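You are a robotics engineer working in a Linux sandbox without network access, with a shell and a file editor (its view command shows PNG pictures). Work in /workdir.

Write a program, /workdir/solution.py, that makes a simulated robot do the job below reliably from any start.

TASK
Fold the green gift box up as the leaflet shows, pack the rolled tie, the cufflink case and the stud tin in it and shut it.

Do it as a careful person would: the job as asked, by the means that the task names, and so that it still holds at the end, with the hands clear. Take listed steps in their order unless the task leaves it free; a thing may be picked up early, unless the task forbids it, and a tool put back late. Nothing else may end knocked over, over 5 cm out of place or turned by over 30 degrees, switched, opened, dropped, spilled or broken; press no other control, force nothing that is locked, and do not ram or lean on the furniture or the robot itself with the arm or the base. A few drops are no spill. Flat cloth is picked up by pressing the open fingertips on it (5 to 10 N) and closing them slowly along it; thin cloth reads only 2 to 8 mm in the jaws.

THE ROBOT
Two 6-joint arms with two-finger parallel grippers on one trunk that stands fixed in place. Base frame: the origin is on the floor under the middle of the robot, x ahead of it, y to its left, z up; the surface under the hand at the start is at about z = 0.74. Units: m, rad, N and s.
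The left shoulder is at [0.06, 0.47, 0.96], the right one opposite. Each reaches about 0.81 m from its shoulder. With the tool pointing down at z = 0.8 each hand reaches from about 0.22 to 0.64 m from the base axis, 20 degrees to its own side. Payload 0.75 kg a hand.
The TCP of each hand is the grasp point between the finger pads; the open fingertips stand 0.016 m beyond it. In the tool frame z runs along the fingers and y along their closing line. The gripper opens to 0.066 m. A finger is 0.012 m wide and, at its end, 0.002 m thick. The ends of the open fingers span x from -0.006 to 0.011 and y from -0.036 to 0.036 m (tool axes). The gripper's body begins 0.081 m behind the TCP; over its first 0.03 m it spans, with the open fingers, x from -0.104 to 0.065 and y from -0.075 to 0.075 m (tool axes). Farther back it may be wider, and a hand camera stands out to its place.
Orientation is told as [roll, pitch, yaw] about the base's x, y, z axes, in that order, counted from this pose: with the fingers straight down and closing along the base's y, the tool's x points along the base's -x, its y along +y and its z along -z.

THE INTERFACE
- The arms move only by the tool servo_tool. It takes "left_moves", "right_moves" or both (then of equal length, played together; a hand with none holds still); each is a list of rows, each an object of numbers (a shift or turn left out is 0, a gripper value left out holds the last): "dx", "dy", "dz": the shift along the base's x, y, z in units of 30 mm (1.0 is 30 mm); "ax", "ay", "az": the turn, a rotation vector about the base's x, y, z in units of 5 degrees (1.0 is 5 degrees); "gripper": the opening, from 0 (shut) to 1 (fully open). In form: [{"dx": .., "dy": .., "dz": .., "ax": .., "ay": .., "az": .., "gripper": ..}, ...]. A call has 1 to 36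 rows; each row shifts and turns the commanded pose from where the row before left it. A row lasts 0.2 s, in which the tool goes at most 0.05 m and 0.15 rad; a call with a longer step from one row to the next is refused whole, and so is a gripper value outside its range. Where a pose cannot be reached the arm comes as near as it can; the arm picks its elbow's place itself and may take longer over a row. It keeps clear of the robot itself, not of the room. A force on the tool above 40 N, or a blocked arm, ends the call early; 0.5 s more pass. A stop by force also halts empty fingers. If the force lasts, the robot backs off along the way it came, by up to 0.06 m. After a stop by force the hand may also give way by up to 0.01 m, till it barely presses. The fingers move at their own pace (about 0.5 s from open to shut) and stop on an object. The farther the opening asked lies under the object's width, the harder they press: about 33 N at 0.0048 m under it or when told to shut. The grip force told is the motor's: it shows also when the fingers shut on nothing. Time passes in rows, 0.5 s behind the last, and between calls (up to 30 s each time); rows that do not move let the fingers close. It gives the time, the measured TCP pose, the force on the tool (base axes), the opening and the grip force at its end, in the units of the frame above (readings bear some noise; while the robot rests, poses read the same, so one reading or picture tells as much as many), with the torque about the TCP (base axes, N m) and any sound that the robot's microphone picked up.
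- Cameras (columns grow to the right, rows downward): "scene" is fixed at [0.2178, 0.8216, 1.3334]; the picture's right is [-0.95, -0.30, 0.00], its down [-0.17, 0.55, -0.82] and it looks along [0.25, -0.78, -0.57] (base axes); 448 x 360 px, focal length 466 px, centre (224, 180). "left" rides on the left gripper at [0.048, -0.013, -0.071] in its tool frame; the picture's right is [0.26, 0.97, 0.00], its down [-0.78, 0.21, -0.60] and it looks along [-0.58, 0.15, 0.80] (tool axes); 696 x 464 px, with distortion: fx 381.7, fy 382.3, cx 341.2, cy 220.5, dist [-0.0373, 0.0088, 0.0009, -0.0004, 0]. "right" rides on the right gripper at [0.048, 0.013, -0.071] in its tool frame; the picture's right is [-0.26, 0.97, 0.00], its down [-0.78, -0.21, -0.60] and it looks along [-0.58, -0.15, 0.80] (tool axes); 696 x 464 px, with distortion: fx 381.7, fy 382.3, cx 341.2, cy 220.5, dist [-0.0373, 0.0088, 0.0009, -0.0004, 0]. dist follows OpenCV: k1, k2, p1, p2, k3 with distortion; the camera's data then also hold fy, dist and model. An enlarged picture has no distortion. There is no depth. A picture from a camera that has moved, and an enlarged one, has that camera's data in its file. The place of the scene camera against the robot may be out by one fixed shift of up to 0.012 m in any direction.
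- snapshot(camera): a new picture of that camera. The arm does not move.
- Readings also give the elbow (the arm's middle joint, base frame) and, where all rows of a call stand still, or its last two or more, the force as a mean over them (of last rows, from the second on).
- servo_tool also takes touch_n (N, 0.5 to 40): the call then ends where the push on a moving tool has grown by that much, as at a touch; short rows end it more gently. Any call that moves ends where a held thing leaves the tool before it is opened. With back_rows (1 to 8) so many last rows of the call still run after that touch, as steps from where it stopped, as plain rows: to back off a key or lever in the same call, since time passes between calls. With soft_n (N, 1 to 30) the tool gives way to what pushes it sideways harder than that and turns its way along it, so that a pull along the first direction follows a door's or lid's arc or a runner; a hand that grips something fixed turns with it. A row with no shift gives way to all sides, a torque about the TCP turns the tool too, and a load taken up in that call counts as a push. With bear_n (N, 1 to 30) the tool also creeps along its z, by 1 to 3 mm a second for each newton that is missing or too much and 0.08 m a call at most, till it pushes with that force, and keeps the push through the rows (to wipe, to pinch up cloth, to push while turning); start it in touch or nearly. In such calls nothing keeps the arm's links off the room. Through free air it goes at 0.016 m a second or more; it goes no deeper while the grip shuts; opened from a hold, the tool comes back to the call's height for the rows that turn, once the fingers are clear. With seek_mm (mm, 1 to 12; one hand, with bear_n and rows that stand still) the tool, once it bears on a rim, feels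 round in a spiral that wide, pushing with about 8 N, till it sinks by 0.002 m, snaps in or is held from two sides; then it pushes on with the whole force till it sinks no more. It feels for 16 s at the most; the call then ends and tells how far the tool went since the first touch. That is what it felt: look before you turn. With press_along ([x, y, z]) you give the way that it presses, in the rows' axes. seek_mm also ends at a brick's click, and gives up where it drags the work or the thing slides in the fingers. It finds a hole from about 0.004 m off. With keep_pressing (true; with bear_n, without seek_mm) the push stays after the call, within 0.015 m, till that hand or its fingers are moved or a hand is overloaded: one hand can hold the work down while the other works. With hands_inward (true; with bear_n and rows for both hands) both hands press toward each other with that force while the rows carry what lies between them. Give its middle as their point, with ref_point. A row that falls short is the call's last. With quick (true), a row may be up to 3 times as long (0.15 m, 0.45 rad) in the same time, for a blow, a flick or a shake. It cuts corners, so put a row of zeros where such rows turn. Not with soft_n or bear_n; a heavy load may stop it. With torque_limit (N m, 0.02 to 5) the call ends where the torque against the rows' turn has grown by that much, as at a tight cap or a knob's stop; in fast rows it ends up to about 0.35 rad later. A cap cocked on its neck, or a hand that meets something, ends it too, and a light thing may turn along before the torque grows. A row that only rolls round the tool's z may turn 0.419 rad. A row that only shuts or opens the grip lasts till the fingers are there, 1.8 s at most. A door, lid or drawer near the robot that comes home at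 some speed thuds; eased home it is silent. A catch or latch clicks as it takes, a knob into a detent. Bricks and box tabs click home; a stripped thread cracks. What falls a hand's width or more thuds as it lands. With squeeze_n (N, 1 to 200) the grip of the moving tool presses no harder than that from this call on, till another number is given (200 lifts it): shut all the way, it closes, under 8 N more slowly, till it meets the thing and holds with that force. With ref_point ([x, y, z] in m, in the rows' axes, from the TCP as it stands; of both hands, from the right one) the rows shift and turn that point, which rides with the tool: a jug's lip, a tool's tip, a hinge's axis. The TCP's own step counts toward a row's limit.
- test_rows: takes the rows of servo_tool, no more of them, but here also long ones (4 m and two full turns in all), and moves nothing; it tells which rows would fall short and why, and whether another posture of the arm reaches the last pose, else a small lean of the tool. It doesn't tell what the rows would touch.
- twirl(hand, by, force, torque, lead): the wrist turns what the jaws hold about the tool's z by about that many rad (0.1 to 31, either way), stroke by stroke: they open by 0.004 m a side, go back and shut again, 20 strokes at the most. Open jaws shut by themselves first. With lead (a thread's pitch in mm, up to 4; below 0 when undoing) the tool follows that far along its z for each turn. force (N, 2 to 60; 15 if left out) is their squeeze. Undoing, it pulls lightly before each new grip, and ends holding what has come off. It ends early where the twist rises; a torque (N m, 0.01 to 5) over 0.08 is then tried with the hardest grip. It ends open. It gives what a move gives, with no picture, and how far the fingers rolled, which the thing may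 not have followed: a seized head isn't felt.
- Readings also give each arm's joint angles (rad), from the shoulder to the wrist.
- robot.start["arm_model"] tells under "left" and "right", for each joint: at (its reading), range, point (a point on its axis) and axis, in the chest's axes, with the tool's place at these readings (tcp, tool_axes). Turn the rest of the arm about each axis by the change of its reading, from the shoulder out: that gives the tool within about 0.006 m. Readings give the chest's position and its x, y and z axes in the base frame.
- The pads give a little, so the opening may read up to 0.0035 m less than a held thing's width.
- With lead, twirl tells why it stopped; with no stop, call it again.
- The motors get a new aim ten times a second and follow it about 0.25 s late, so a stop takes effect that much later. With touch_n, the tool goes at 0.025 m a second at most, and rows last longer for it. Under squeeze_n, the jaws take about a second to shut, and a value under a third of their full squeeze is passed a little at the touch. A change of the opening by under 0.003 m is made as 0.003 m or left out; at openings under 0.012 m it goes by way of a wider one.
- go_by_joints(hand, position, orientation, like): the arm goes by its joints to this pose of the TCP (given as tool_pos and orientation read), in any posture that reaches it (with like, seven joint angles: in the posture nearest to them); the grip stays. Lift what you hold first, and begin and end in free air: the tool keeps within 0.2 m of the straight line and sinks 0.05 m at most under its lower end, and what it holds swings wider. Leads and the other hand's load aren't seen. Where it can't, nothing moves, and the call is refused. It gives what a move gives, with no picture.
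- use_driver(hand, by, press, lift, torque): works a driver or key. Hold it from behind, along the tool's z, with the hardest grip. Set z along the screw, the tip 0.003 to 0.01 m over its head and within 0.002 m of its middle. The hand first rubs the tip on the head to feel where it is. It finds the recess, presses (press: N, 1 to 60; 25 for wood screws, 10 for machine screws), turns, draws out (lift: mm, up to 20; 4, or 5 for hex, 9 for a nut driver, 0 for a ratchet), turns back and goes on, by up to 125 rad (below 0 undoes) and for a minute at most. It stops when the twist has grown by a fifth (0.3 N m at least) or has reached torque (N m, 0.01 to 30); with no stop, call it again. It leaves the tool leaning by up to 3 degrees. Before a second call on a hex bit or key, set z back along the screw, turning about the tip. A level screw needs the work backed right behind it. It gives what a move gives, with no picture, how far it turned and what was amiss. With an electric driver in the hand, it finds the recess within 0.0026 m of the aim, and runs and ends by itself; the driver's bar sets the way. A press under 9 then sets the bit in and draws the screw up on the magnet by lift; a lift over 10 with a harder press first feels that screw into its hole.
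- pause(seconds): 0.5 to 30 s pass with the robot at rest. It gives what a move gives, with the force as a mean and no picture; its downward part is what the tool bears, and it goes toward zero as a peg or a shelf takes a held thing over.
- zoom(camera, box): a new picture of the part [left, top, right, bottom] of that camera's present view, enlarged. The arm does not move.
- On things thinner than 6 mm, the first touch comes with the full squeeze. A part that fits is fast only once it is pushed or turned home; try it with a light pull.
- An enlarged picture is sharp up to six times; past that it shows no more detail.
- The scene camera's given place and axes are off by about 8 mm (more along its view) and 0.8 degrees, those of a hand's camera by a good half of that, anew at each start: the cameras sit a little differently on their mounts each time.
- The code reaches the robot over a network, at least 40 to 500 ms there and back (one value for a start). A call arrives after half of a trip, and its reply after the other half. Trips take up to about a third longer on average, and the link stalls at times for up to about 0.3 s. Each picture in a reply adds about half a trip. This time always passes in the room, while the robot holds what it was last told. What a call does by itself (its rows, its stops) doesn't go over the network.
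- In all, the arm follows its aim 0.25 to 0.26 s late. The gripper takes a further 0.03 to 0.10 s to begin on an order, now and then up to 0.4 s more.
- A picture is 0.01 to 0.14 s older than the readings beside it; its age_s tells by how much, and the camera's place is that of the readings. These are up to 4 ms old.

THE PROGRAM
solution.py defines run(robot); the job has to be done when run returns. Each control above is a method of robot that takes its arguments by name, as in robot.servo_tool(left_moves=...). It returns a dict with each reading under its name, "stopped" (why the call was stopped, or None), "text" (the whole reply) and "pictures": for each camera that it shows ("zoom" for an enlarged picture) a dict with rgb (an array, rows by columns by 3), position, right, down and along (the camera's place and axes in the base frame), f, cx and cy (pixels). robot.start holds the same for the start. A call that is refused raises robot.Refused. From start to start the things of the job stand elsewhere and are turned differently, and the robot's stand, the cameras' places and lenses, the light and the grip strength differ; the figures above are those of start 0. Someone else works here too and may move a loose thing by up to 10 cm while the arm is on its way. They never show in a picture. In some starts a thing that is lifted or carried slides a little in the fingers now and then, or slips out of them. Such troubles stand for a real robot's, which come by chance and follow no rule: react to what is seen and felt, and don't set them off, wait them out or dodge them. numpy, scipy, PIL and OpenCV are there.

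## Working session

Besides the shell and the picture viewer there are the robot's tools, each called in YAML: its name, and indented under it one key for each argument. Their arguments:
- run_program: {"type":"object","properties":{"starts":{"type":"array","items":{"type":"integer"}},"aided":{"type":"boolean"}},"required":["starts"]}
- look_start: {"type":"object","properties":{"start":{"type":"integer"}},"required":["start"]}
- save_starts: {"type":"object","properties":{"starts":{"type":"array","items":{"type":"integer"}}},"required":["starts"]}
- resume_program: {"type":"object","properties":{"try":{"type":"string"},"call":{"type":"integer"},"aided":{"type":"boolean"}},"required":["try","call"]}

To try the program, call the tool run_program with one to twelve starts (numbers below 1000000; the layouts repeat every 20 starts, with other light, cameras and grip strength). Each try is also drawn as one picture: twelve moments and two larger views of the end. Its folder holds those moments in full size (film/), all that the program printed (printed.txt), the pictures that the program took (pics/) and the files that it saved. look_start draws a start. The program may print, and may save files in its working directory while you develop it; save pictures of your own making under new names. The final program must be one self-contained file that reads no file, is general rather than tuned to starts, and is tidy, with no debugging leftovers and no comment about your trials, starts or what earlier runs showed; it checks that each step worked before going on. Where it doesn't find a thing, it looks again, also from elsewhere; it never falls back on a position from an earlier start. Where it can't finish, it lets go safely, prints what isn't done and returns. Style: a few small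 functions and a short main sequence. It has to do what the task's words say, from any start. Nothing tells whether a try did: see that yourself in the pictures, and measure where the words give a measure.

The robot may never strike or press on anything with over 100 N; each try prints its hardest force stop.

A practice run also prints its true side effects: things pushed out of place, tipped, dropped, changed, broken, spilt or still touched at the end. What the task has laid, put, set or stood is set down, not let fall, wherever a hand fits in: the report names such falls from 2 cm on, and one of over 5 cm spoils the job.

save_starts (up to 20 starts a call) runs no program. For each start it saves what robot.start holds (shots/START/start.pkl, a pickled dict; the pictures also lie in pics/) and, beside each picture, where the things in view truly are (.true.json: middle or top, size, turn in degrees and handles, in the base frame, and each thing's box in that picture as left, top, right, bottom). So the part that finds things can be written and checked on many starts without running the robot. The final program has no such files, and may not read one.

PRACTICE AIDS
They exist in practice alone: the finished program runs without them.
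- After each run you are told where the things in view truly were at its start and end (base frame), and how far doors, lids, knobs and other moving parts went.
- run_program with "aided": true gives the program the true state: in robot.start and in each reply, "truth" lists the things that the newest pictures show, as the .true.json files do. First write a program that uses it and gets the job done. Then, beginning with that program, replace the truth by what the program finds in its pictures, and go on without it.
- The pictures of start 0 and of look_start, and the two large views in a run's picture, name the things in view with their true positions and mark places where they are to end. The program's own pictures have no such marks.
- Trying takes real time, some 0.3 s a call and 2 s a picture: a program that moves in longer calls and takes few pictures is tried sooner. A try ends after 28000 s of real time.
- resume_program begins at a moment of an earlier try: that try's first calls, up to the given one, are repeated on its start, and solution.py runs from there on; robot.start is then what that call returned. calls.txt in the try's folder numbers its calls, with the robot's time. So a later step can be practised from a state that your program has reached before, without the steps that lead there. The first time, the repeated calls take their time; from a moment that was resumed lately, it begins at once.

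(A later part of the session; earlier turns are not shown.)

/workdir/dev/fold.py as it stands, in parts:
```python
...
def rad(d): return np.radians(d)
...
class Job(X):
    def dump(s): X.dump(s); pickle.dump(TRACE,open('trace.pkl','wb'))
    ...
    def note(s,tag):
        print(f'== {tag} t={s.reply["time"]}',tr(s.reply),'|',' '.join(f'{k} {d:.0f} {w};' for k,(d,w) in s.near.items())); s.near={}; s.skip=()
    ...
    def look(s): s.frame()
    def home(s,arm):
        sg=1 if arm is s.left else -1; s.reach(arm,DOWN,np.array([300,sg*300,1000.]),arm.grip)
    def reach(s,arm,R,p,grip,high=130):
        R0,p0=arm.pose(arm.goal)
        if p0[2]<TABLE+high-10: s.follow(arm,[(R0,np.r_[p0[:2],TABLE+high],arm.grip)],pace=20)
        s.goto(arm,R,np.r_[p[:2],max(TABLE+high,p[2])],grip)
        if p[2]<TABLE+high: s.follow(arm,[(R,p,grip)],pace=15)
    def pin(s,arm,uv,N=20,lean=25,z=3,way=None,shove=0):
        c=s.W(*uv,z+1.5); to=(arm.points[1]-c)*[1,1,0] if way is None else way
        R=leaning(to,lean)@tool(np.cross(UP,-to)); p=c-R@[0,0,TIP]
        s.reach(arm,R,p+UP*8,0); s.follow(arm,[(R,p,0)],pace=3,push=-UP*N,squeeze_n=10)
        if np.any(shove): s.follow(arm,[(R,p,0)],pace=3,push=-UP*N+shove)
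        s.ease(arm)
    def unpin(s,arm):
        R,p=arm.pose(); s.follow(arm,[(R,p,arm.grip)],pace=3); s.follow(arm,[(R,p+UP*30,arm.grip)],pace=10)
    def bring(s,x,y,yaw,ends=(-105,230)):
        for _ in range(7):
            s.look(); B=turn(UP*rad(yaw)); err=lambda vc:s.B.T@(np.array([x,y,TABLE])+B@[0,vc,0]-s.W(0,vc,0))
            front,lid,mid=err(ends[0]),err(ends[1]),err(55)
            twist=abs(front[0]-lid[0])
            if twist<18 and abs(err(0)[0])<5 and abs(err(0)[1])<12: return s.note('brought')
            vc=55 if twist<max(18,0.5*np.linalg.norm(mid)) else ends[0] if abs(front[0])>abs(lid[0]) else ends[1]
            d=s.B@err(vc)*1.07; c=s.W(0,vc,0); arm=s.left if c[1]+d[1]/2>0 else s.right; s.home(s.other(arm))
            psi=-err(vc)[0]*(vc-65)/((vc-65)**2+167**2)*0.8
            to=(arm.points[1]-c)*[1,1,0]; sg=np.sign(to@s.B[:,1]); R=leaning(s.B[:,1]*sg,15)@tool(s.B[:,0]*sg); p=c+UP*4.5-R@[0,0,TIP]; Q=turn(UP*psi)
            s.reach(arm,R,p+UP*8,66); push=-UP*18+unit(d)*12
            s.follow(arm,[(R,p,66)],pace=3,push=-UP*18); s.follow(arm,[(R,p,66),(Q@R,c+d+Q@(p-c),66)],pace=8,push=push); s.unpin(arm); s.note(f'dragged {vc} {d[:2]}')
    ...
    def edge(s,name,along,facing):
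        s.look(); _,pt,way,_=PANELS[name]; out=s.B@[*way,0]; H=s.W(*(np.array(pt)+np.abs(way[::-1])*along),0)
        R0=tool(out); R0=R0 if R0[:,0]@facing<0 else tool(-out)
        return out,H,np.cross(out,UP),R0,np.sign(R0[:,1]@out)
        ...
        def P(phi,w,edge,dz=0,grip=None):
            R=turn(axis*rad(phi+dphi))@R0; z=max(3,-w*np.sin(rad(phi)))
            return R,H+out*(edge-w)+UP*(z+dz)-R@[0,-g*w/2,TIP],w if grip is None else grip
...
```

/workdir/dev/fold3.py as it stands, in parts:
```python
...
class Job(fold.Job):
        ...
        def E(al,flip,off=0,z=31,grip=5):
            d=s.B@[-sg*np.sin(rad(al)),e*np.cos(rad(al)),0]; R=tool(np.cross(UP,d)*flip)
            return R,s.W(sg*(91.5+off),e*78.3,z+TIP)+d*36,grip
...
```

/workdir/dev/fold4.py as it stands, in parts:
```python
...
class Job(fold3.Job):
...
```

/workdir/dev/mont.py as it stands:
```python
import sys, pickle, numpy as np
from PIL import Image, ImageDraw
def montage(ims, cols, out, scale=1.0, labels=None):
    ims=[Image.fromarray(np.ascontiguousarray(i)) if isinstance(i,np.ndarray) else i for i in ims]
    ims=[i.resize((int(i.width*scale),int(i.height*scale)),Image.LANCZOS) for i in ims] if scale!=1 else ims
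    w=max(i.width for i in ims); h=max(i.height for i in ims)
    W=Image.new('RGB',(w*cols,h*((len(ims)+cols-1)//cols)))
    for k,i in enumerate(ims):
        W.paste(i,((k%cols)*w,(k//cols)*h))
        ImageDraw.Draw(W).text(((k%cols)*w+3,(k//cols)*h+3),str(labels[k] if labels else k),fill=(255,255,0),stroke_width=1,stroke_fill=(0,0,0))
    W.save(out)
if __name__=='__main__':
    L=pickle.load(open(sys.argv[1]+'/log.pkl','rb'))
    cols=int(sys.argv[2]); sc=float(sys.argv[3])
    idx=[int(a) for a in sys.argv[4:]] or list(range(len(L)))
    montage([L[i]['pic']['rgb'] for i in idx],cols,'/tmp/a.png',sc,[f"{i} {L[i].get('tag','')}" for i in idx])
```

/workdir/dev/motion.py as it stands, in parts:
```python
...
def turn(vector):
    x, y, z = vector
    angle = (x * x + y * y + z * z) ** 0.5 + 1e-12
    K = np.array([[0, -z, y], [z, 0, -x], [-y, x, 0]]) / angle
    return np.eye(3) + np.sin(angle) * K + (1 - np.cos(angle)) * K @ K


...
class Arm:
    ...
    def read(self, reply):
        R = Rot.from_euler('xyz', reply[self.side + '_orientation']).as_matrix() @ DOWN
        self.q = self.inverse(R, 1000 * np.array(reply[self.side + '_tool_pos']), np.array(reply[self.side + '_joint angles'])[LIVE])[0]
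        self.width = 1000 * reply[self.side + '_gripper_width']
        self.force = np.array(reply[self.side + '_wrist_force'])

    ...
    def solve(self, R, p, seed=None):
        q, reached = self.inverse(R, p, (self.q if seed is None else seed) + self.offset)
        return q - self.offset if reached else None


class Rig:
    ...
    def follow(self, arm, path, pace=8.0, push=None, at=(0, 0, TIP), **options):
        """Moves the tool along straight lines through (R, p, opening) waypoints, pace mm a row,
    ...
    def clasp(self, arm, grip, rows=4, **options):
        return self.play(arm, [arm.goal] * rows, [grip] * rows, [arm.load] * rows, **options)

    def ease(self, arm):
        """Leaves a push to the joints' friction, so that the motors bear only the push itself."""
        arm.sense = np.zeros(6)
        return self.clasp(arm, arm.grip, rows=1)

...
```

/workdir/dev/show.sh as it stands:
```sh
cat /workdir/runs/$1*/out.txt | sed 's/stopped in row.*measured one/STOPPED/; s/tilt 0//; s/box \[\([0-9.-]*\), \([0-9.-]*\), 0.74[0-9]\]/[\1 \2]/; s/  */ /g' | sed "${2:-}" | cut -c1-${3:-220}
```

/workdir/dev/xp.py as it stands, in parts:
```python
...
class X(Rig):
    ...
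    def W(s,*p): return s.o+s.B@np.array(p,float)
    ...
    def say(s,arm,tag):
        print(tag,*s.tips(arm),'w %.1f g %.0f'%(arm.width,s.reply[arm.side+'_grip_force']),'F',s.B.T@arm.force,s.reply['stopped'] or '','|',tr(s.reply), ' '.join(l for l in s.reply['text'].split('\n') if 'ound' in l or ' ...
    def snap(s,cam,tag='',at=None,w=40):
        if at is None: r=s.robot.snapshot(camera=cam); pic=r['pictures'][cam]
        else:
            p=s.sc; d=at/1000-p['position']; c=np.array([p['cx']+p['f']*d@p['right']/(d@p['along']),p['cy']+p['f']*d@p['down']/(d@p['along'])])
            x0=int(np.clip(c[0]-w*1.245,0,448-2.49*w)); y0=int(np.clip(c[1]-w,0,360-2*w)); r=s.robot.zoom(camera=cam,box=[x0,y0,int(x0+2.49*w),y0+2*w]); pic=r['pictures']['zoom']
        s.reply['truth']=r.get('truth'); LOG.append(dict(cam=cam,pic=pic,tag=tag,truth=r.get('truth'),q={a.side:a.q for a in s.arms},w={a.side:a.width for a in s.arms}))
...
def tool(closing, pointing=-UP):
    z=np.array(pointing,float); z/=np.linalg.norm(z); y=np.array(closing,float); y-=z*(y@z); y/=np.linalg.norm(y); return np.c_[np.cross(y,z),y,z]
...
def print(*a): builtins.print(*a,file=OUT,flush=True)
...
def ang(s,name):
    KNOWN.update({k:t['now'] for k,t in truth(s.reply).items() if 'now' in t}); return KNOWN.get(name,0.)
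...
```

```bash
cd /workdir; sh dev/show.sh 046 's/LBe=[0-9.]* RBe=[0-9.]*//'; python3 dev/mont.py runs/046_start18 3 0.9
```

```text
NICK inner {'N': 15, 'f0': 5, 'f': 14, 'dphi': 0} w 64.0 24.6 top 7.2 rest 5.9 [0.359 0.017] -1.0 til
== nicked t=780.1 [0.359 0.017] -1.0 LS=68.4 RS=81.3 LFe=77.8 RFe=76.6  IW=5.9 | r-card 14 finger/fear+;
pushed [ 1.4 -184.1 0.8] [ 1.7 -118.1 4.1] w 66.1 g 0 F [ -7.2 -22.3 6.4] | [0.362 0.016] -1.0 LS=68.4 RS=81.3 LFe=77.8 RFe=76.6  WT=-1.4 IW=5.7 
45 [ 1.6 -141.3 77. ] [ 1.3 -75.5 82.3] w 66.0 g 0 F [-0.6 -3.2 -5.7] | [0.363 0.016] -1.0 LS=68.4 RS=81.3 LFe=77.8 RFe=76.6  FW=39.0 WT=10.2 IW=22.5 
top [ 2.2 -54.6 87.4] [ 2.5 11.3 91. ] w 66.0 g 0 F [ -9.6 -17.8 1. ] | [0.363 0.016] -1.0 LS=68.8 RS=77.5 LFe=102.4 RFe=113.0  FW=94.7 WT=11.5 IW=23.1 
== front t=818.1 [0.363 0.015] -1.0 LS=68.8 RS=77.6 LFe=78.7 RFe=77.3  FW=47.0 WT=1.4 IW=11.9 | r-card 18 finger/fear+; l-card 19 finger/bear+; hands 10 d405/rail;
upright [ -1.9 -131.9 87.1] [ -2.1 -87.2 87.1] w 44.7 g 0 F [ -7.7 -11.4 0.2] | [0.364 0.015] -1.0 LS=68.8 RS=76.7 LFe=87.5 RFe=88.1  FW=84.9 WT=3.4 IW=13.7 
over 15 [ -4.4 -108.7 86. ] [ -4.7 -64.3 86.4] w 44.4 g 0 F [ -7.7 -13.3 0.5] | [0.364 0.015] -1.0 LS=68.9 RS=76.6 LFe=100.0 RFe=106.3  FW=93.8 WT=8.1 IW=18.8 
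over 30 [ -5.2 -98.3 80.8] [ -5.6 -53.9 81.6] w 44.4 g 0 F [ -5.4 -12.5 2.7] | [0.364 0.015] -1.0 LS=68.9 RS=76.0 LFe=107.5 RFe=123.9  FW=96.4 WT=13.1 IW=25.0 
over 45 [ -4.8 -91.7 74.9] [ -5.5 -46.8 75.1] w 44.9 g 0 F [ -6.5 -10.8 5.4] | [0.364 0.015] -1.0 LS=68.8 RS=75.4 LFe=111.1 RFe=127.3  FW=97.0 WT=21.2 IW=29.1 
over 60 [ -4.7 -86.9 66.2] [ -5.5 -41.9 66.3] w 45.0 g 0 F [-6.8 -8.2 7.9] | [0.364 0.015] -1.0 LS=71.7 RS=74.9 LFe=117.8 RFe=125.8  FW=97.1 WT=29.6 IW=35.7 
over 75 [ -4.1 -83.6 62.3] [ -5.1 -39.2 62.2] w 44.4 g 0 F [-14.5 -19.5 15.7] | [0.364 0.015] -1.0 LS=73.7 RS=74.0 LFe=122.5 RFe=130.3  FW=98.2 WT=32.0 IW=38.6 
over 90 [ -3.5 -81.6 59.6] [ -4.5 -38.3 59.6] w 43.3 g 0 F [-14.3 -19.9 23.9] | [0.364 0.015] -1.0 LS=75.0 RS=73.6 LFe=125.2 RFe=128.1  FW=98.0 WT=34.3 IW=40.0 
STOP [ -3.1 -82.7 58.7] [ -4.3 -37.7 59.1] w 45.0 g 0 F [-1.5 -3.8 5.8] STOPPED | [0.365 0.016] -1.0 LS=75.6 RS=74.8 LFe=126.9 RFe=129.0  FW=97.5 WT=35.4 IW=41.2 
down 15 [ -3.1 -82.7 58.7] [ -4.3 -37.7 59.1] w 45.0 g 0 F [-1.5 -3.8 5.8] STOPPED | [0.365 0.016] -1.0 LS=75.6 RS=74.8 LFe=126.9 RFe=129.0  FW=97.5 WT=35.4 IW=41.2 
STOP [ -3. -78.3 56.9] [ -3.9 -37.4 58.2] w 40.9 g 0 F [-2.8 -4.7 4.9] STOPPED | [0.365 0.016] -1.0 LS=76.3 RS=75.8 LFe=128.2 RFe=130.5  FW=97.3 WT=35.6 IW=42.9 
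down 30 [ -3. -78.3 56.9] [ -3.9 -37.4 58.2] w 40.9 g 0 F [-2.8 -4.7 4.9] STOPPED | [0.365 0.016] -1.0 LS=76.3 RS=75.8 LFe=128.2 RFe=130.5  FW=97.3 WT=35.6 IW=42.9 
STOP [ -2.6 -70.6 55.4] [ -3.4 -37.1 57.2] w 33.6 g 0 F [-2.6 -2.6 4.6] STOPPED | [0.365 0.016] -1.0 LS=77.0 RS=76.7 LFe=129.4 RFe=131.2  FW=97.0 WT=36.1 IW=44.3 
down 45 [ -2.6 -70.6 55.4] [ -3.4 -37.1 57.2] w 33.6 g 0 F [-2.6 -2.6 4.6] STOPPED | [0.365 0.016] -1.0 LS=77.0 RS=76.7 LFe=129.4 RFe=131.2  FW=97.0 WT=36.1 IW=44.3 
down 60 [ -1.9 -69.4 54.4] [ -2.6 -36.6 56.5] w 32.9 g 7 F [-6.3 3.3 34.3] | [0.366 0.017] -1.0 LS=77.6 RS=77.3 LFe=130.7 RFe=131.8  FW=96.8 WT=40.6 IW=40.1 
down 75 [ -2.2 -69.6 54.5] [ -2.7 -38.1 56.7] w 31.6 g 4 F [-1.5 11.4 23.2] | [0.366 0.017] -1.0 LS=77.8 RS=77.6 LFe=130.9 RFe=132.0  FW=96.5 WT=42.6 IW=38.2 
STOP [ -2.4 -69.4 54.6] [ -2.9 -37.9 56.8] w 31.6 g 3 F [-1.9 -3. 5.5] STOPPED | [0.366 0.017] -1.0 LS=78.2 RS=78.0 LFe=131.7 RFe=132.5  FW=96.4 WT=46.5 IW=34.0 
down 90 [ -2.4 -69.4 54.6] [ -2.9 -37.9 56.8] w 31.6 g 3 F [-1.9 -3. 5.5] STOPPED | [0.366 0.017] -1.0 LS=78.2 RS=78.0 LFe=131.7 RFe=132.5  FW=96.4 WT=46.5 IW=34.0 
squeezed [ -1.9 -52.5 57.3] [ -1.9 -52.5 57.3] w 0.0 g 14 F [1.3 2.2 4.1] | [0.366 0.018] -1.0 LS=77.8 RS=78.0 LFe=121.1 RFe=120.5  FW=93.8 WT=44.1 IW=36.8 
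== rolled t=858.6 [0.367 0.033] -1.0 LS=78.1 RS=78.4 LFe=87.5 RFe=87.6  FW=82.0 WT=29.0 IW=28.1 | r-card 4 finger/inner; l-card 19 finger/bear-;
```

View /tmp/a.png

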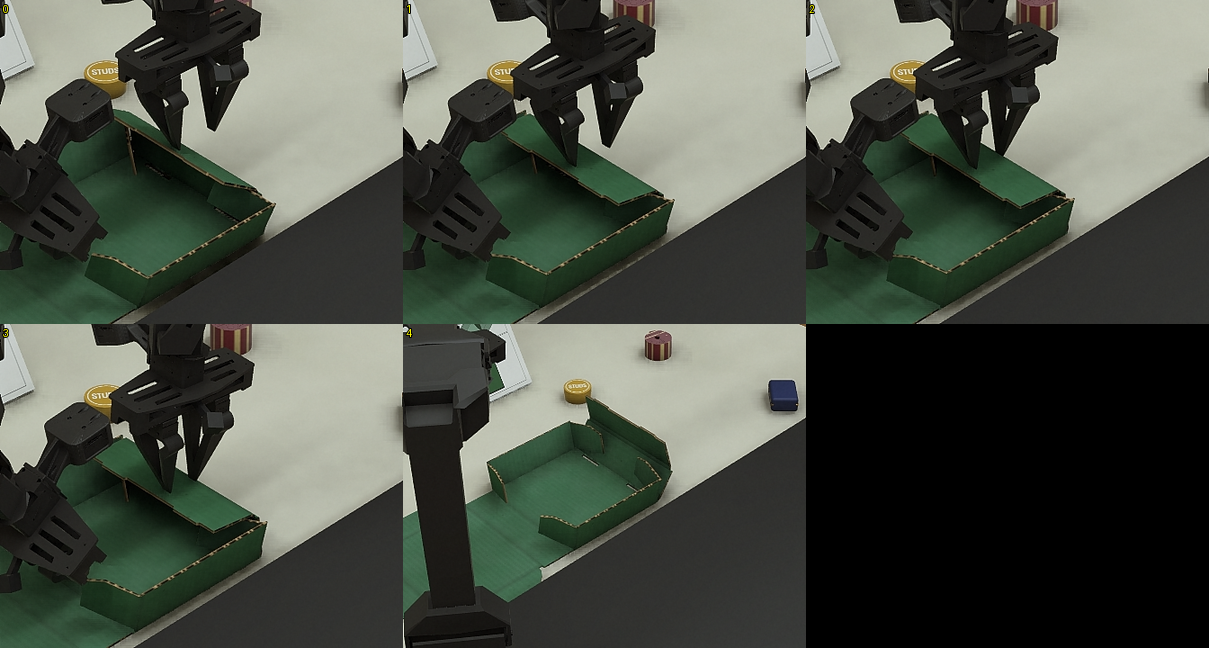

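```bash
cd /workdir
cat >> dev/fold4.py <<'E'
    def tuck(s,steps,d=33,verbose=True,snaps=()):
        s.look(); a=s.right; u,v,_=s.B.T; R=tool(v); e=lambda t:np.array([-np.cos(rad(t)),np.sin(rad(t))]); h0=np.array([-81.5,1.5])
        def state(al,tot,Mf,Mt):
            h1=h0+48.2*e(al); h2=h1+6.8*e(al+tot/2); P=h2+d*e(al+tot)+1.5*e(al+tot-90)
            arm=lambda h:np.array([P[1]-h[1],h[0]-P[0]])/1000
            F=np.linalg.solve([arm(h0),arm((h1+h2)/2)],[Mf,Mt]); w=np.clip(P[0]+88,10,60) if tot>100 else 56
            return (R,s.W(0,P[0]-w/2,P[1]+TIP),w),v*F[0]+UP*F[1]
        al,tot=s.ang('front wall'),s.ang('wall top')+s.ang('inner wall'); (R_,p,w),_=state(al,tot,0,0)
        s.reach(a,R_,p-v*16,w); s.pin(s.left,(0,60),lean=35)
        for i,st in enumerate(steps):
            T,F=state(*st); s.follow(a,[T],pace=4,push=F); s.say(a,f'{st} {s.B.T@(T[1]-s.o)+[0,T[2]/2,-TIP]} {s.B.T@F}')
            if i in snaps: s.snap('scene','',s.W(0,-70,40),35)
        s.clasp(a,0,squeeze_n=20); s.say(a,'squeezed'); print(s.reply['text'][-300:]); s.snap('scene','',s.W(0,-70,40),35)
        s.clasp(a,30); s.unpin(a); s.unpin(s.left); s.note('rolled')
E
cat > solution.py <<'E'
import sys,os; sys.path.insert(0,'/workdir/dev')
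from fold4 import *
def run(robot):
    r=Job(robot); L,R=r.left,r.right
    r.bring(350,-10,0); r.home(L)
    r.tuck([(72,48,.08,.03),(80,60,.15,.17),(82,75,.18,.33),(83,90,.18,.35),(88,95,.2,.35),(90,110,.2,.33),(90,125,.2,.3),(90,140,.2,.28),(90,160,.2,.25)],snaps=(2,4,6,8))
    r.home(R); r.home(L); r.snap('scene','',r.W(0,0,0),50)
    r.dump()
E
sed -i 's/def bring(s,x,y,yaw,ends=(-105,230)):/def bring(s,x,y,yaw,ends=(-105,230),middle=55):/; s/front,lid,mid=err(ends\[0\]),err(ends\[1\]),err(55)/front,lid,mid=err(ends[0]),err(ends[1]),err(middle)/; s/vc=55 if twist/vc=middle if twist/' dev/fold.py; sed -i 's/r.bring(350,-10,0)/r.bring(350,-10,0,ends=(-20,230),middle=20)/' solution.py; tail -1 runs/046_start18/calls.txt
```

```text
366 872.3 s zoom
```

resume_program:
  try: "046_start18"
  call: 366
  aided: true

```text
start 18: the program ran to its end; ended at 955 s after 40 calls; force stops 4, the hardest at 49 N; side effects: none; picture: runs/047_start18/film.png
truly, at the start (base frame, m): green gift box middle [0.387, 0.006, 0.741], turned -13.0 degrees; rolled tie middle [0.572, -0.323, 0.757], turned 171.0 degrees; green gift box inside top [0.387, 0.007, 0.743], turned -13.0 degrees; cufflink case middle [0.317, -0.36, 0.753], turned 135.0 degrees; stud tin middle [0.565, -0.128, 0.751], turned -126.0 degrees; green gift box left side middle [0.274, 0.033, 0.741], turned to 0.0 degrees (shut 90.0, open 0.0); green gift box left front ear middle [0.25, -0.072, 0.741], turned to -0.0 degrees (shut 90.0, open 0.0); green gift box left back ear middle [0.299, 0.135, 0.741], turned to 0.0 degrees (shut 90.0, open 0.0); green gift box inner wall middle [0.35, -0.15, 0.741], turned to 0.0 degrees (shut 90.0, open 0.0); green gift box front wall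 middle [0.362, -0.097, 0.741], turned to -0.0 degrees (shut 90.0, open 0.0); green gift box back wall middle [0.411, 0.109, 0.741], turned to -0.0 degrees (shut 90.0, open 0.0); green gift box wall top middle [0.356, -0.124, 0.741], turned to -0.0 degrees (shut 90.0, open 0.0); green gift box right side middle [0.499, -0.021, 0.741], turned to 0.0 degrees (shut 90.0, open 0.0); green gift box left lid wing middle [0.333, 0.234, 0.741], turned to 0.0 degrees (shut 90.0, open 0.0); green gift box right front ear middle [0.474, -0.125, 0.741], turned to -0.0 degrees (shut 90.0, open 0.0); green gift box lid middle [0.434, 0.207, 0.741], turned to 0.0 degrees (shut 90.0, open 0.0)
truly, at the end (base frame, m): green gift box middle [0.355, -0.028, 0.742], turned -4.0 degrees; rolled tie middle [0.572, -0.323, 0.757], turned 171.0 degrees; green gift box inside top [0.356, -0.027, 0.743], turned -4.0 degrees; cufflink case middle [0.317, -0.36, 0.753], turned 135.0 degrees; stud tin middle [0.565, -0.128, 0.751], turned -126.0 degrees; green gift box lid flap middle [0.374, 0.273, 0.742], turned to -0.1 degrees (shut 90.0, open 0.0); green gift box wall top middle [0.349, -0.137, 0.785], turned to 30.6 degrees (shut 90.0, open 0.0); green gift box inner wall middle [0.35, -0.115, 0.798], turned to 68.3 degrees (shut 90.0, open 0.0); green gift box left lid wing middle [0.263, 0.187, 0.742], turned to 0.2 degrees (shut 90.0, open 0.0); green gift box lid middle [0.368, 0.177, 0.742], turned to -0.0 degrees (shut 90.0, open 0.0); green gift box front wall middle [0.35, -0.123, 0.762], turned to 56.3 degrees (shut 90.0, open 0.0); green gift box left front ear middle [0.285, -0.106, 0.769], turned to 83.0 degrees (shut 90.0, open 0.0); green gift box right front ear middle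 [0.415, -0.114, 0.769], turned to 83.5 degrees (shut 90.0, open 0.0); green gift box left back ear middle [0.291, 0.064, 0.768], turned to 67.6 degrees (shut 90.0, open 0.0); green gift box right lid wing middle [0.474, 0.174, 0.742], turned to 0.2 degrees (shut 90.0, open 0.0); green gift box back wall middle [0.362, 0.077, 0.742], turned to 0.0 degrees (shut 90.0, open 0.0)
truly, parts that move: green gift box left side turns from 90 (shut) to 0 (open) degrees: 0 at the start, 0 to 87.8 on the way, 82.9 at the end; green gift box left front ear turns from 90 (shut) to 0 (open) degrees: -0 at the start, -0 to 131.7 on the way, 83 at the end; green gift box left back ear turns from 90 (shut) to 0 (open) degrees: 0 at the start, 0 to 67.6 on the way, 67.6 at the end; green gift box inner wall turns from 90 (shut) to 0 (open) degrees: 0 at the start, 0 to 120.7 on the way, 68.3 at the end; green gift box front wall turns from 90 (shut) to 0 (open) degrees: -0 at the start, -0.3 to 98.2 on the way, 56.3 at the end; green gift box back wall turns from 90 (shut) to 0 (open) degrees: -0 at the start, -0 to 0.2 on the way, 0 at the end; green gift box wall top turns from 90 (shut) to 0 (open) degrees: -0 at the start, -1.4 to 58.8 on the way, 30.6 at the end; green gift box right side turns from 90 (shut) to 0 (open) degrees: 0 at the start, 0 to 87.8 on the way, 83.8 at the end
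```

```bash
cd /workdir; sh dev/show.sh 047 's/LBe=[0-9.]* RBe=[0-9.]*//' 260; python3 dev/mont.py runs/047_start18 3 0.9
```

```text
== dragged 20 [-18.6 -70.6] t=889.6 [0.353 -0.022] -3.0 LS=78.0 RS=78.4 LFe=79.2 RFe=79.4  FW=54.3 WT=23.1 IW=23.3 | l-card 19 finger/bear+;
== brought t=889.6 [0.353 -0.022] -3.0 LS=78.0 RS=78.4 LFe=79.2 RFe=79.4  FW=54.3 WT=23.1 IW=23.3 | 
(72, 48, 0.08, 0.03) [ 0. -80.5 83.4] [-0. 1. 0.1] [ 0.5 -135.4 83.3] [ 0.6 -79.6 83.1] w 55.8 g 0 F [-7. -9. 0.2] | [0.355 -0.024] -3.0 LS=77.1 RS=77.5 LFe=85.8 RFe=85.9  FW=76.5 WT=24.5 IW=23.9 
(80, 60, 0.15, 0.17) [ 0. -63.2 77.7] [-0. 0.5 -6.2] [ -1.1 -120.1 71.7] [ -0.7 -64.2 71. ] w 55.9 g 0 F [-5.6 -9. 3.9] | [0.355 -0.024] -3.0 LS=77.1 RS=77.5 LFe=88.3 RFe=87.8  FW=83.4 WT=34.4 IW=32.6 
(82, 75, 0.18, 0.33) [ 0. -55.1 69.4] [ 0. -1.8 -11.5] [ -0.7 -115.8 62.9] [ -0.6 -59.9 61.7] w 55.9 g 0 F [-5.6 -7.2 10.5] | [0.355 -0.025] -3.0 LS=78.4 RS=78.6 LFe=90.5 RFe=89.8  FW=84.6 WT=32.7 IW=52.8 
(83, 90, 0.18, 0.35) [ -0. -50.6 60.2] [ 0. -2.6 -10.7] [ -0.7 -110.8 52.5] [ -0.6 -54.5 51.1] w 56.3 g 1 F [-4.5 -6.3 9.6] | [0.355 -0.025] -3.0 LS=82.5 RS=82.3 LFe=95.9 RFe=94.9  FW=89.0 WT=41.1 IW=59.7 
(88, 95, 0.2, 0.35) [ -0. -45.3 54.2] [ 0. -3.1 -10.1] [ -0.1 -108.7 45. ] [ -0.1 -52.9 43.4] w 55.8 g 0 F [-5.9 -8. 9.1] | [0.355 -0.025] -3.0 LS=83.8 RS=83.8 LFe=94.6 RFe=94.6  FW=90.9 WT=46.7 IW=66.3 
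(90, 110, 0.2, 0.33) [ 0. -44.4 43.7] [ 0. -3.1 -8.9] [ 0.8 -95.2 34.3] [ 0.6 -51.6 33.3] w 43.7 g 0 F [-6.6 -7.2 7.1] | [0.355 -0.025] -3.0 LS=84.8 RS=84.8 LFe=93.4 RFe=93.4  FW=90.7 WT=47.3 IW=80.4 
(90, 125, 0.2, 0.3) [ -0. -47.6 35.1] [ 0. -2.5 -8.4] [ -0.2 -94.3 26.6] [ -0.2 -53. 25.8] w 41.3 g 1 F [3.3 4.5 7.6] | [0.355 -0.025] -3.0 LS=85.2 RS=85.2 LFe=91.3 RFe=91.3  FW=89.5 WT=47.4 IW=90.5 
(90, 140, 0.2, 0.28) [ 0. -52.7 27.7] [-0. -2.2 -9. ] [ -1.1 -93.9 20.1] [ -1.1 -57.6 19.3] w 36.3 g 2 F [1.7 6.1 9.3] | [0.355 -0.025] -3.0 LS=85.7 RS=85.7 LFe=89.4 RFe=89.4  FW=88.5 WT=47.4 IW=100.6 
(90, 160, 0.2, 0.25) [ -0. -62.1 20.4] [ 0. -1.9 -12.1] [ -2.6 -91.9 10.3] [ -2.7 -64.8 10. ] w 27.1 g 4 F [ 4. 10.9 6.4] | [0.355 -0.025] -3.0 LS=86.6 RS=86.6 LFe=89.5 RFe=89.5  FW=89.1 WT=51.7 IW=109.7 
squeezed [ -4.2 -87.4 3. ] [ -4.2 -79. 2.8] w 8.4 g 20 F [3.2 7.8 5.5] | [0.355 -0.026] -3.0 LS=87.8 RS=87.8 LFe=90.0 RFe=90.0  FW=90.6 WT=58.7 IW=120.7 
94, 0.696, 0.0, 1.569, 0.04, 0.908, 0.998]
right_elbow: [0.2092, -0.2851, 1.1519]
right joints allow a turn about the tool's z of: [1.92, -4.014]
chest position: [-0.0001, 0.0001, 0.96]
chest axes: [[1.0, 0.0, 0.0003], [0.0, 1.0, -0.0001], [-0.0003, 0.0001, 1.0]]
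stops so far: 4, the hardest at 49 N
== rolled t=940.3 [0.356 -0.031] -3.0 LS=87.7 RS=87.7 LFe=89.2 RFe=89.2  FW=85.8 WT=42.8 IW=95.6 | l-card 14 finger/bear-; r-card 2 finger/inner;
```

View /tmp/a.png

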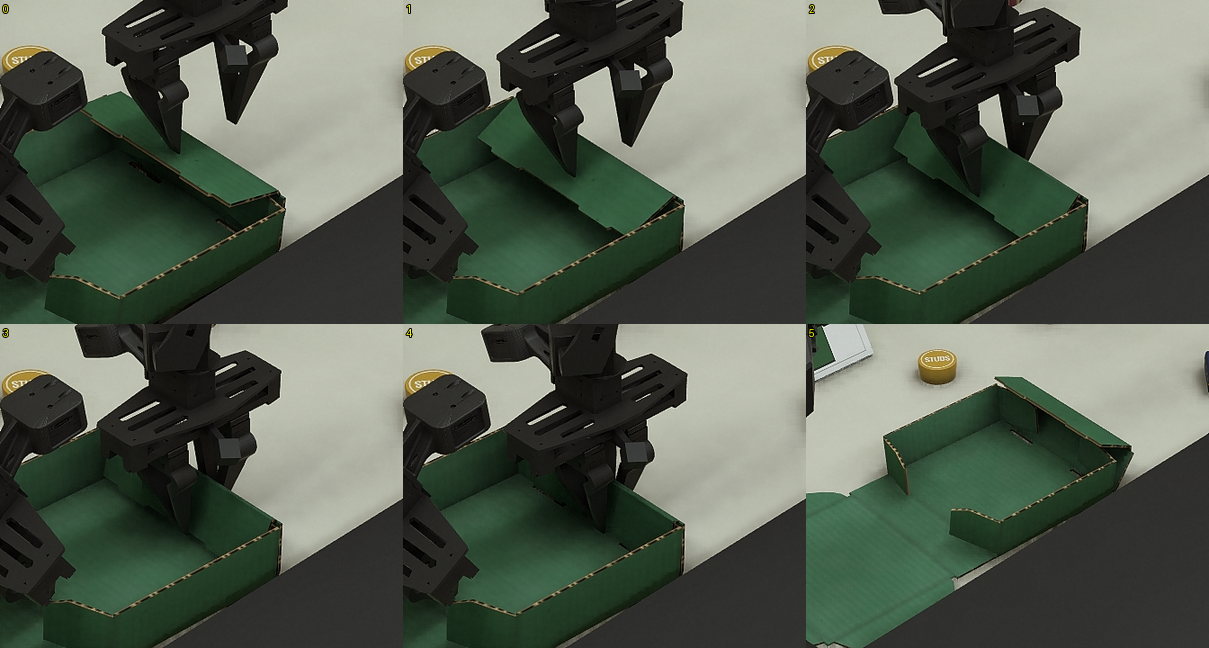

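```bash
cd /workdir
cat > dev/fold5.py <<'E'
"""aided physics development, fifth edition"""
from fold4 import *
import fold4
e2=lambda t:np.array([-np.cos(rad(t)),np.sin(rad(t))])
def linkage(al,wt,iw,d,Mf=0,Mt=0):
    h0=np.array([-81.5,1.5]); h1=h0+48.2*e2(al); h2=h1+6.8*e2(al+wt); P=h2+d*e2(al+wt+iw)+1.5*e2(al+wt+iw-90)
    arm=lambda h:np.array([P[1]-h[1],h[0]-P[0]])/1000
    return P,np.linalg.solve([arm(h0),arm(h1 if wt<95 else h2)],[Mf,Mt]) if Mt else np.zeros(2)
class Job(fold4.Job):
    def strip(s,S=12,verbose=False):
        a=s.right; out,H,axis,R0,g=s.edge('front',0,U); L=101.7; u,v,_=s.B.T
        def T(vv,z,phi=-3,w=66):
            R=turn(axis*rad(phi))@R0; return R,s.W(0,vv,z)-R@(0,w/2*g,TIP),w
        at=(0,33*g,TIP); E=lambda th,below=0,**k:T(-81.5-L*np.cos(rad(th))-1.5*np.sin(rad(th)),L*np.sin(rad(th))-below,**k)
        s.reach(a,*T(-190,8)); s.follow(a,[T(-190,0)],pace=2,push=-UP*8,at=at); s.ease(a); s.pin(s.left,(0,60),lean=35)
        for th in (19,45):
            s.follow(a,[T(-190,0)],pace=6,push=-UP*8,at=at); s.follow(a,[E(0)],pace=2,push=-UP*9+v*S,at=at); s.say(a,'pushed')
            s.follow(a,[E(t) for t in np.linspace(0,th,5)[1:]],pace=4,push=v*S+UP*2,at=at); s.say(a,f'{th}')
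            if th<30: s.follow(a,[T(-192,22)],pace=8); s.say(a,'back')
        if s.ang('front wall')<15: s.unpin(a); s.unpin(s.left); return False
        s.follow(a,[E(60,3,phi=-7),E(75,9,phi=-11,w=54),E(90,22,phi=-15,w=44)],pace=5,push=v*3,at=at); s.say(a,'top')
        for st in ((95,15,6,22,1,.35),(96,30,11,22,1,.4),(96,45,11,22,.9,.37),(96,55,11,22,.8,.35)):
            P,_=linkage(*st[:4]); t=rad(st[0]+st[1]+st[2]-90); F=st[5]/0.029*(v*np.cos(t)-UP*np.sin(t))
            s.follow(a,[T(*P,phi=-15,w=44)],pace=4,push=F,at=at); s.say(a,f'{st} {P}')
        s.snap('scene','',s.W(0,-70,40),35)
        s.follow(a,[T(-85,88,-15,66),T(-125,100,-15,66),T(-135,130,-15,66)],pace=8); s.note('front'); return True
    def tuck(s,steps,d=33,verbose=True,snaps=()):
        s.look(); a=s.right; u,v,_=s.B.T; R=tool(v)
        def state(al,wt,iw,Mf=0,Mt=0):
            P,F=linkage(al,wt,iw,d,Mf,Mt); w=np.clip(P[0]+90,12,60) if wt+iw>100 else 56
            return (R,s.W(0,P[0]-w/2,P[1]+TIP),w),v*F[0]+UP*F[1]
        (R_,p,w),_=state(s.ang('front wall'),s.ang('wall top'),s.ang('inner wall'))
        s.reach(a,R_,p-v*16,w)
        for i,st in enumerate(steps):
            T,F=state(*st); s.follow(a,[T],pace=4,push=F); s.say(a,f'{st} {s.B.T@(T[1]-s.o)+[0,T[2]/2,-TIP]} {s.B.T@F}')
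            if i in snaps: s.snap('scene','',s.W(0,-70,40),35)
        s.clasp(a,0,squeeze_n=8); s.say(a,'squeezed'); s.snap('scene','',s.W(0,-70,40),35)
        s.clasp(a,30); s.say(a,'opened'); s.unpin(a); s.unpin(s.left); s.note('rolled')
E
cat > solution.py <<'E'
import sys,os; sys.path.insert(0,'/workdir/dev')
from fold5 import *
def run(robot):
    r=Job(robot); L,R=r.left,r.right
    r.home(L)
    for i in range(3):
        if r.strip(): break
        r.home(L)
    r.tuck([(72,38,3,.08,.03),(82,50,6,.15,.2),(85,65,10,.18,.33),(86,80,10,.18,.3),(89,92,10,.2,.3),(90,97,20,.2,.42),(90,97,35,.2,.38),(90,95,50,.2,.33),(90,95,68,.2,.28)],snaps=(2,4,6,8))
    r.home(R); r.home(L); r.snap('scene','',r.W(0,0,0),50)
    r.dump()
E
```

```text
(no output)
```

resume_program:
  try: "044_start18"
  call: 311
  aided: true

```text
start 18: the program ran to its end; ended at 859 s after 51 calls; force stops 5, the hardest at 43 N; side effects: none; picture: runs/048_start18/film.png
truly, at the start (base frame, m): green gift box middle [0.387, 0.006, 0.741], turned -13.0 degrees; rolled tie middle [0.572, -0.323, 0.757], turned 171.0 degrees; green gift box inside top [0.387, 0.007, 0.743], turned -13.0 degrees; cufflink case middle [0.317, -0.36, 0.753], turned 135.0 degrees; stud tin middle [0.565, -0.128, 0.751], turned -126.0 degrees; green gift box left side middle [0.274, 0.033, 0.741], turned to 0.0 degrees (shut 90.0, open 0.0); green gift box left front ear middle [0.25, -0.072, 0.741], turned to -0.0 degrees (shut 90.0, open 0.0); green gift box left back ear middle [0.299, 0.135, 0.741], turned to 0.0 degrees (shut 90.0, open 0.0); green gift box inner wall middle [0.35, -0.15, 0.741], turned to 0.0 degrees (shut 90.0, open 0.0); green gift box front wall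 middle [0.362, -0.097, 0.741], turned to -0.0 degrees (shut 90.0, open 0.0); green gift box back wall middle [0.411, 0.109, 0.741], turned to -0.0 degrees (shut 90.0, open 0.0); green gift box wall top middle [0.356, -0.124, 0.741], turned to -0.0 degrees (shut 90.0, open 0.0); green gift box right side middle [0.499, -0.021, 0.741], turned to 0.0 degrees (shut 90.0, open 0.0); green gift box left lid wing middle [0.333, 0.234, 0.741], turned to 0.0 degrees (shut 90.0, open 0.0); green gift box right front ear middle [0.474, -0.125, 0.741], turned to -0.0 degrees (shut 90.0, open 0.0); green gift box lid middle [0.434, 0.207, 0.741], turned to 0.0 degrees (shut 90.0, open 0.0)
truly, at the end (base frame, m): green gift box middle [0.36, 0.017, 0.742], turned -1.0 degrees; rolled tie middle [0.572, -0.323, 0.757], turned 171.0 degrees; green gift box inside top [0.36, 0.018, 0.743], turned -1.0 degrees; cufflink case middle [0.317, -0.36, 0.753], turned 135.0 degrees; stud tin middle [0.565, -0.128, 0.751], turned -126.0 degrees; green gift box lid flap middle [0.365, 0.319, 0.742], turned to -0.1 degrees (shut 90.0, open 0.0); green gift box left lid wing middle [0.258, 0.228, 0.742], turned to 0.2 degrees (shut 90.0, open 0.0); green gift box lid middle [0.364, 0.223, 0.742], turned to 0.0 degrees (shut 90.0, open 0.0); green gift box inner wall middle [0.358, -0.082, 0.809], turned to 4.8 degrees (shut 90.0, open 0.0); green gift box left back ear middle [0.292, 0.106, 0.768], turned to 67.6 degrees (shut 90.0, open 0.0); green gift box wall top middle [0.358, -0.092, 0.784], turned to 52.0 degrees (shut 90.0, open 0.0); green gift box right lid wing middle [0.469, 0.224, 0.742], turned to 0.2 degrees (shut 90.0, open 0.0); green gift box back wall middle [0.362, 0.122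, 0.741], turned to -0.0 degrees (shut 90.0, open 0.0); green gift box left front ear middle [0.293, -0.064, 0.769], turned to 82.5 degrees (shut 90.0, open 0.0); green gift box front wall middle [0.358, -0.079, 0.761], turned to 54.5 degrees (shut 90.0, open 0.0); green gift box right back ear middle [0.43, 0.1, 0.768], turned to 75.9 degrees (shut 90.0, open 0.0)
truly, parts that move: green gift box left side turns from 90 (shut) to 0 (open) degrees: 0 at the start, 0 to 91.7 on the way, 82.9 at the end; green gift box left front ear turns from 90 (shut) to 0 (open) degrees: -0 at the start, -0 to 129.4 on the way, 82.5 at the end; green gift box left back ear turns from 90 (shut) to 0 (open) degrees: 0 at the start, 0 to 67.6 on the way, 67.6 at the end; green gift box inner wall turns from 90 (shut) to 0 (open) degrees: 0 at the start, 0 to 16.7 on the way, 4.8 at the end; green gift box front wall turns from 90 (shut) to 0 (open) degrees: -0 at the start, -0 to 98.7 on the way, 54.5 at the end; green gift box back wall turns from 90 (shut) to 0 (open) degrees: -0 at the start, -0 to 0.2 on the way, -0 at the end; green gift box wall top turns from 90 (shut) to 0 (open) degrees: -0 at the start, -0 to 90.9 on the way, 52 at the end; green gift box right side turns from 90 (shut) to 0 (open) degrees: 0 at the start, 0 to 89.1 on the way, 83.8 at the end
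```

```bash
cd /workdir; sh dev/show.sh 048 's/LBe=[0-9.]* RBe=[0-9.]*//' 280; python3 dev/mont.py runs/048_start18 4 0.7
```

```text
pushed [ -0.3 -184.4 0.1] [ 0.7 -118.4 3.2] w 66.1 g 1 F [-12.7 -29.4 20.1] | [0.353 -0.006] -1.0 LS=68.4 RS=81.3 LFe=78.1 RFe=76.8  
19 [ 1.4 -171.5 36.7] [ 1.2 -105.6 41. ] w 66.0 g 1 F [ -2.9 -11.4 -2.8] | [0.354 -0.006] -1.0 LS=68.4 RS=81.3 LFe=78.1 RFe=76.8  FW=2.2 WT=26.0 IW=14.9 
back [ 1. -191.3 21.5] [ 0.7 -125.9 25.2] w 65.5 g 0 F [1.6 2.1 3.7] | [0.354 -0.006] -1.0 LS=68.4 RS=81.3 LFe=78.1 RFe=76.8  WT=9.1 
pushed [ -2.3 -183.4 0. ] [ -0.5 -117.4 3.3] w 66.1 g 1 F [-11. -28.5 21.5] | [0.355 -0.006] -1.0 LS=68.4 RS=81.3 LFe=78.1 RFe=76.8  WT=9.1 
45 [ -2.7 -139.2 75.5] [ -2.9 -73.6 80.4] w 65.8 g 0 F [-0.3 -2.8 -7.1] | [0.355 -0.006] -1.0 LS=68.4 RS=81.3 LFe=78.1 RFe=76.8  FW=38.8 WT=24.4 IW=8.9 
top [ 0.2 -78.9 80.3] [ 0.5 -36.2 91.8] w 44.2 g 1 F [-5.7 -9.9 4.6] | [0.356 -0.006] -1.0 LS=68.4 RS=77.8 LFe=87.0 RFe=88.0  FW=83.8 WT=21.8 IW=6.9 
(95, 15, 6, 22, 1, 0.35) [-66.7 76.3] [ -1.6 -60.1 73.3] [ -1.1 -16.8 85.4] w 44.9 g 2 F [ -4.8 -13.1 3.5] | [0.356 -0.006] -1.0 LS=69.3 RS=77.0 LFe=109.3 RFe=128.6  FW=96.6 WT=26.7 IW=8.9 
(96, 30, 11, 22, 1, 0.4) [-57.4 71. ] [ -1.4 -51.9 65.4] [-1.1 -9.3 76.7] w 44.1 g 0 F [ -3.5 -10.2 6.8] | [0.356 -0.006] -1.0 LS=70.4 RS=76.0 LFe=119.6 RFe=134.8  FW=97.9 WT=43.4 IW=11.5 
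(96, 45, 11, 22, 0.9, 0.37) [-52.5 65.4] [ -1.5 -48.8 60.4] [-1.3 -6.3 71.6] w 43.9 g 0 F [ -4.9 -11.6 11.4] | [0.356 -0.006] -1.0 LS=73.4 RS=75.1 LFe=127.0 RFe=135.3  FW=98.5 WT=52.6 IW=11.5 
(96, 55, 11, 22, 0.8, 0.35) [-50.1 61. ] [ -1.4 -48.2 59.6] [-1. -5.1 70.9] w 44.5 g 1 F [ -5.8 -11.1 20.2] | [0.356 -0.006] -1.0 LS=74.3 RS=74.3 LFe=129.0 RFe=133.9  FW=98.7 WT=54.6 IW=11.5 
== front t=806.4 [0.356 -0.007] -1.0 LS=74.7 RS=73.9 LFe=78.7 RFe=77.3  FW=54.4 WT=28.3 IW=1.5 | r-card 15 finger/inner; l-card 19 finger/bear+;
(72, 38, 3, 0.08, 0.03) [ 0. -82.6 84.7] [-0. 1. 0.4] [ 0.4 -138.2 85.2] [ 0.5 -81.9 85.2] w 56.3 g 0 F [ -7.4 -10.3 0.1] | [0.356 -0.007] -1.0 LS=74.7 RS=73.9 LFe=85.1 RFe=85.0  FW=76.2 WT=35.4 IW=2.7 
(82, 50, 6, 0.15, 0.2) [ -0. -60.1 77.5] [-0. -0. -7.2] [ -0.2 -120.8 70.2] [ 0.3 -64.7 69. ] w 56.1 g 0 F [ -6.1 -11.4 4.1] | [0.356 -0.007] -1.0 LS=75.5 RS=74.9 LFe=103.1 RFe=103.5  FW=93.3 WT=39.2 IW=3.7 
(85, 65, 10, 0.18, 0.33) [ 0. -49.3 65.6] [ 0. -2.2 -10.1] [ 0.1 -111.9 59.9] [ 0.1 -57.8 58.4] w 54.1 g 0 F [-11.8 -18.1 14.6] | [0.356 -0.007] -1.0 LS=79.9 RS=80.0 LFe=113.4 RFe=113.3  FW=94.0 WT=59.4 IW=11.0 
(86, 80, 10, 0.18, 0.3) [ -0. -45.4 55. ] [-0. -1.9 -7.9] [ 0.4 -109.9 57.5] [ 0.4 -57.5 56. ] w 52.4 g 0 F [-13.3 -22.8 23.5] | [0.357 -0.007] -1.0 LS=82.0 RS=82.0 LFe=115.7 RFe=115.6  FW=93.4 WT=65.6 IW=11.4 
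STOP [ 3.3 -99.1 56.5] [ 3.1 -53.5 55.7] w 45.6 g 0 F [3.8 3.1 4.4] STOPPED | [0.357 -0.006] -1.0 LS=83.1 RS=83.2 LFe=116.4 RFe=116.3  FW=92.7 WT=68.4 IW=11.8 
(89, 92, 10, 0.2, 0.3) [ -0. -42.9 44.7] [-0. -1.9 -7.4] [ 3.3 -99.1 56.5] [ 3.1 -53.5 55.7] w 45.6 g 0 F [3.8 3.1 4.4] STOPPED | [0.357 -0.006] -1.0 LS=83.1 RS=83.2 LFe=116.4 RFe=116.3  FW=92.7 WT=68.4 IW=11.8 
STOP [ 4.5 -96.3 54.3] [ 4.5 -49.7 54.8] w 46.6 g 0 F [0.7 0.3 3.7] STOPPED | [0.359 -0.003] -1.0 LS=84.1 RS=84.1 LFe=116.4 RFe=116.4  FW=92.2 WT=70.6 IW=12.2 
(90, 97, 20, 0.2, 0.42) [ 0. -44.7 35.2] [ -0. -6.2 -11.1] [ 4.5 -96.3 54.3] [ 4.5 -49.7 54.8] w 46.6 g 0 F [0.7 0.3 3.7] STOPPED | [0.359 -0.003] -1.0 LS=84.1 RS=84.1 LFe=116.4 RFe=116.4  FW=92.2 WT=70.6 IW=12.2 
STOP [ 5.1 -91.9 52.4] [ 4.9 -49.5 53.1] w 42.4 g 0 F [ 0.5 -1.1 5.4] STOPPED | [0.359 -0.002] -1.0 LS=86.1 RS=86.1 LFe=115.0 RFe=114.8  FW=91.5 WT=74.1 IW=13.5 
(90, 97, 35, 0.2, 0.38) [ 0. -49.2 27.9] [ -0. -5.3 -10.5] [ 5.1 -91.9 52.4] [ 4.9 -49.5 53.1] w 42.4 g 0 F [ 0.5 -1.1 5.4] STOPPED | [0.359 -0.002] -1.0 LS=86.1 RS=86.1 LFe=115.0 RFe=114.8  FW=91.5 WT=74.1 IW=13.5 
STOP [ 5.2 -86.3 45.8] [ 5.3 -50.3 47. ] w 36.0 g 0 F [-0.1 -1.8 5.4] STOPPED | [0.36 -0.002] -1.0 LS=91.6 RS=88.9 LFe=108.0 RFe=93.6  FW=90.3 WT=87.0 IW=13.6 
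(90, 95, 50, 0.2, 0.33) [ 0. -54.6 22.9] [ -0. -4.3 -10.8] [ 5.2 -86.3 45.8] [ 5.3 -50.3 47. ] w 36.0 g 0 F [-0.1 -1.8 5.4] STOPPED | [0.36 -0.002] -1.0 LS=91.6 RS=88.9 LFe=108.0 RFe=93.6  FW=90.3 WT=87.0 IW=13.6 
STOP [ 5.3 -78.5 45.1] [ 5.3 -49.9 46.6] w 28.6 g 5 F [-0.1 -0.3 6. ] STOPPED | [0.36 -0.002] -1.0 LS=91.7 RS=89.0 LFe=107.0 RFe=92.0  FW=90.5 WT=85.7 IW=16.7 
(90, 95, 68, 0.2, 0.28) [ -0. -63.6 18. ] [ 0. -3.8 -14.7] [ 5.3 -78.5 45.1] [ 5.3 -49.9 46.6] w 28.6 g 5 F [-0.1 -0.3 6. ] STOPPED | [0.36 -0.002] -1.0 LS=91.7 RS=89.0 LFe=107.0 RFe=92.0  FW=90.5 WT=85.7 IW=16.7 
squeezed [ 5.3 -78.3 45.3] [ 5.3 -49.8 46.9] w 28.5 g 8 F [0.1 1.3 2.3] | [0.36 -0.002] -1.0 LS=91.6 RS=89.1 LFe=106.2 RFe=91.8  FW=90.6 WT=87.2 IW=14.4 
opened [ 5.6 -80.1 45.8] [ 5.5 -48.9 47.4] w 31.3 g 1 F [-4.7 -6.6 0.3] | [0.36 -0.001] -1.0 LS=89.1 RS=89.1 LFe=90.2 RFe=89.4  FW=87.3 WT=90.9 IW=11.2 
== rolled t=845.1 [0.36 0.01] -1.0 LS=83.3 RS=84.3 LFe=86.8 RFe=87.1  FW=74.3 WT=63.6 IW=6.3 | l-card 13 finger/bear-; r-card 9 finger/top;
```

```bash
cd /workdir
python3 - <<'E'
s=open('dev/fold5.py').read()
old=s[s.index("        s.follow(a,[E(60,3,phi=-7)"):s.index("    def tuck(")]
new='''        s.follow(a,[E(60,3,phi=-7),E(75,7,phi=-11),E(95,10,phi=-15)],pace=5,push=v*3,at=at); s.say(a,'top')
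        s.follow(a,[E(60,8,phi=-25),T(-175,75,-32)],pace=9); s.say(a,'released'); return True
    def wrench(s):
        a=s.right; out,H,axis,R0,g=s.edge('front',0,U)
        def G(al,ab,w=5,depth=0):
            R=turn(axis*rad(ab-90))@R0; P=np.array([-81.5,1.5])+48.2*e2(al)+(4+depth)*e2(ab); return R,s.W(0,*P)-R@(0,0,TIP),w
        s.follow(a,[G(46,56,60,40),G(46,56,50),G(46,56)],pace=7); s.say(a,'straddled')
        for al,ab in ((35,70),(22,85),(12,100),(8,114)):
            s.follow(a,[G(al,ab)],pace=6,push=-UP*6); s.say(a,f'wrench {al} {ab}')
        s.snap('scene','',s.W(0,-70,40),35)
        s.follow(a,[G(20,82),G(24,80,30),G(24,80,40,60)],pace=8); s.note('wrenched')
'''
s=s.replace(old,new); open('dev/fold5.py','w').write(s)
E
cat > solution.py <<'E'
import sys,os; sys.path.insert(0,'/workdir/dev')
from fold5 import *
def run(robot):
    r=Job(robot); L,R=r.left,r.right
    r.home(L)
    for i in range(3):
        if r.strip(): break
        r.home(L)
    r.wrench()
    r.tuck([(50,62,2,.08,.03),(70,68,3,.15,.08),(84,75,4,.18,.1),(87,85,6,.2,.15),(89,93,12,.2,.3),(90,97,22,.2,.42),(90,97,35,.2,.38),(90,95,50,.2,.33),(90,95,68,.2,.28)],snaps=(2,4,6,8))
    r.home(R); r.home(L); r.snap('scene','',r.W(0,0,0),50)
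    r.dump()
E
```

```text
(no output)
```

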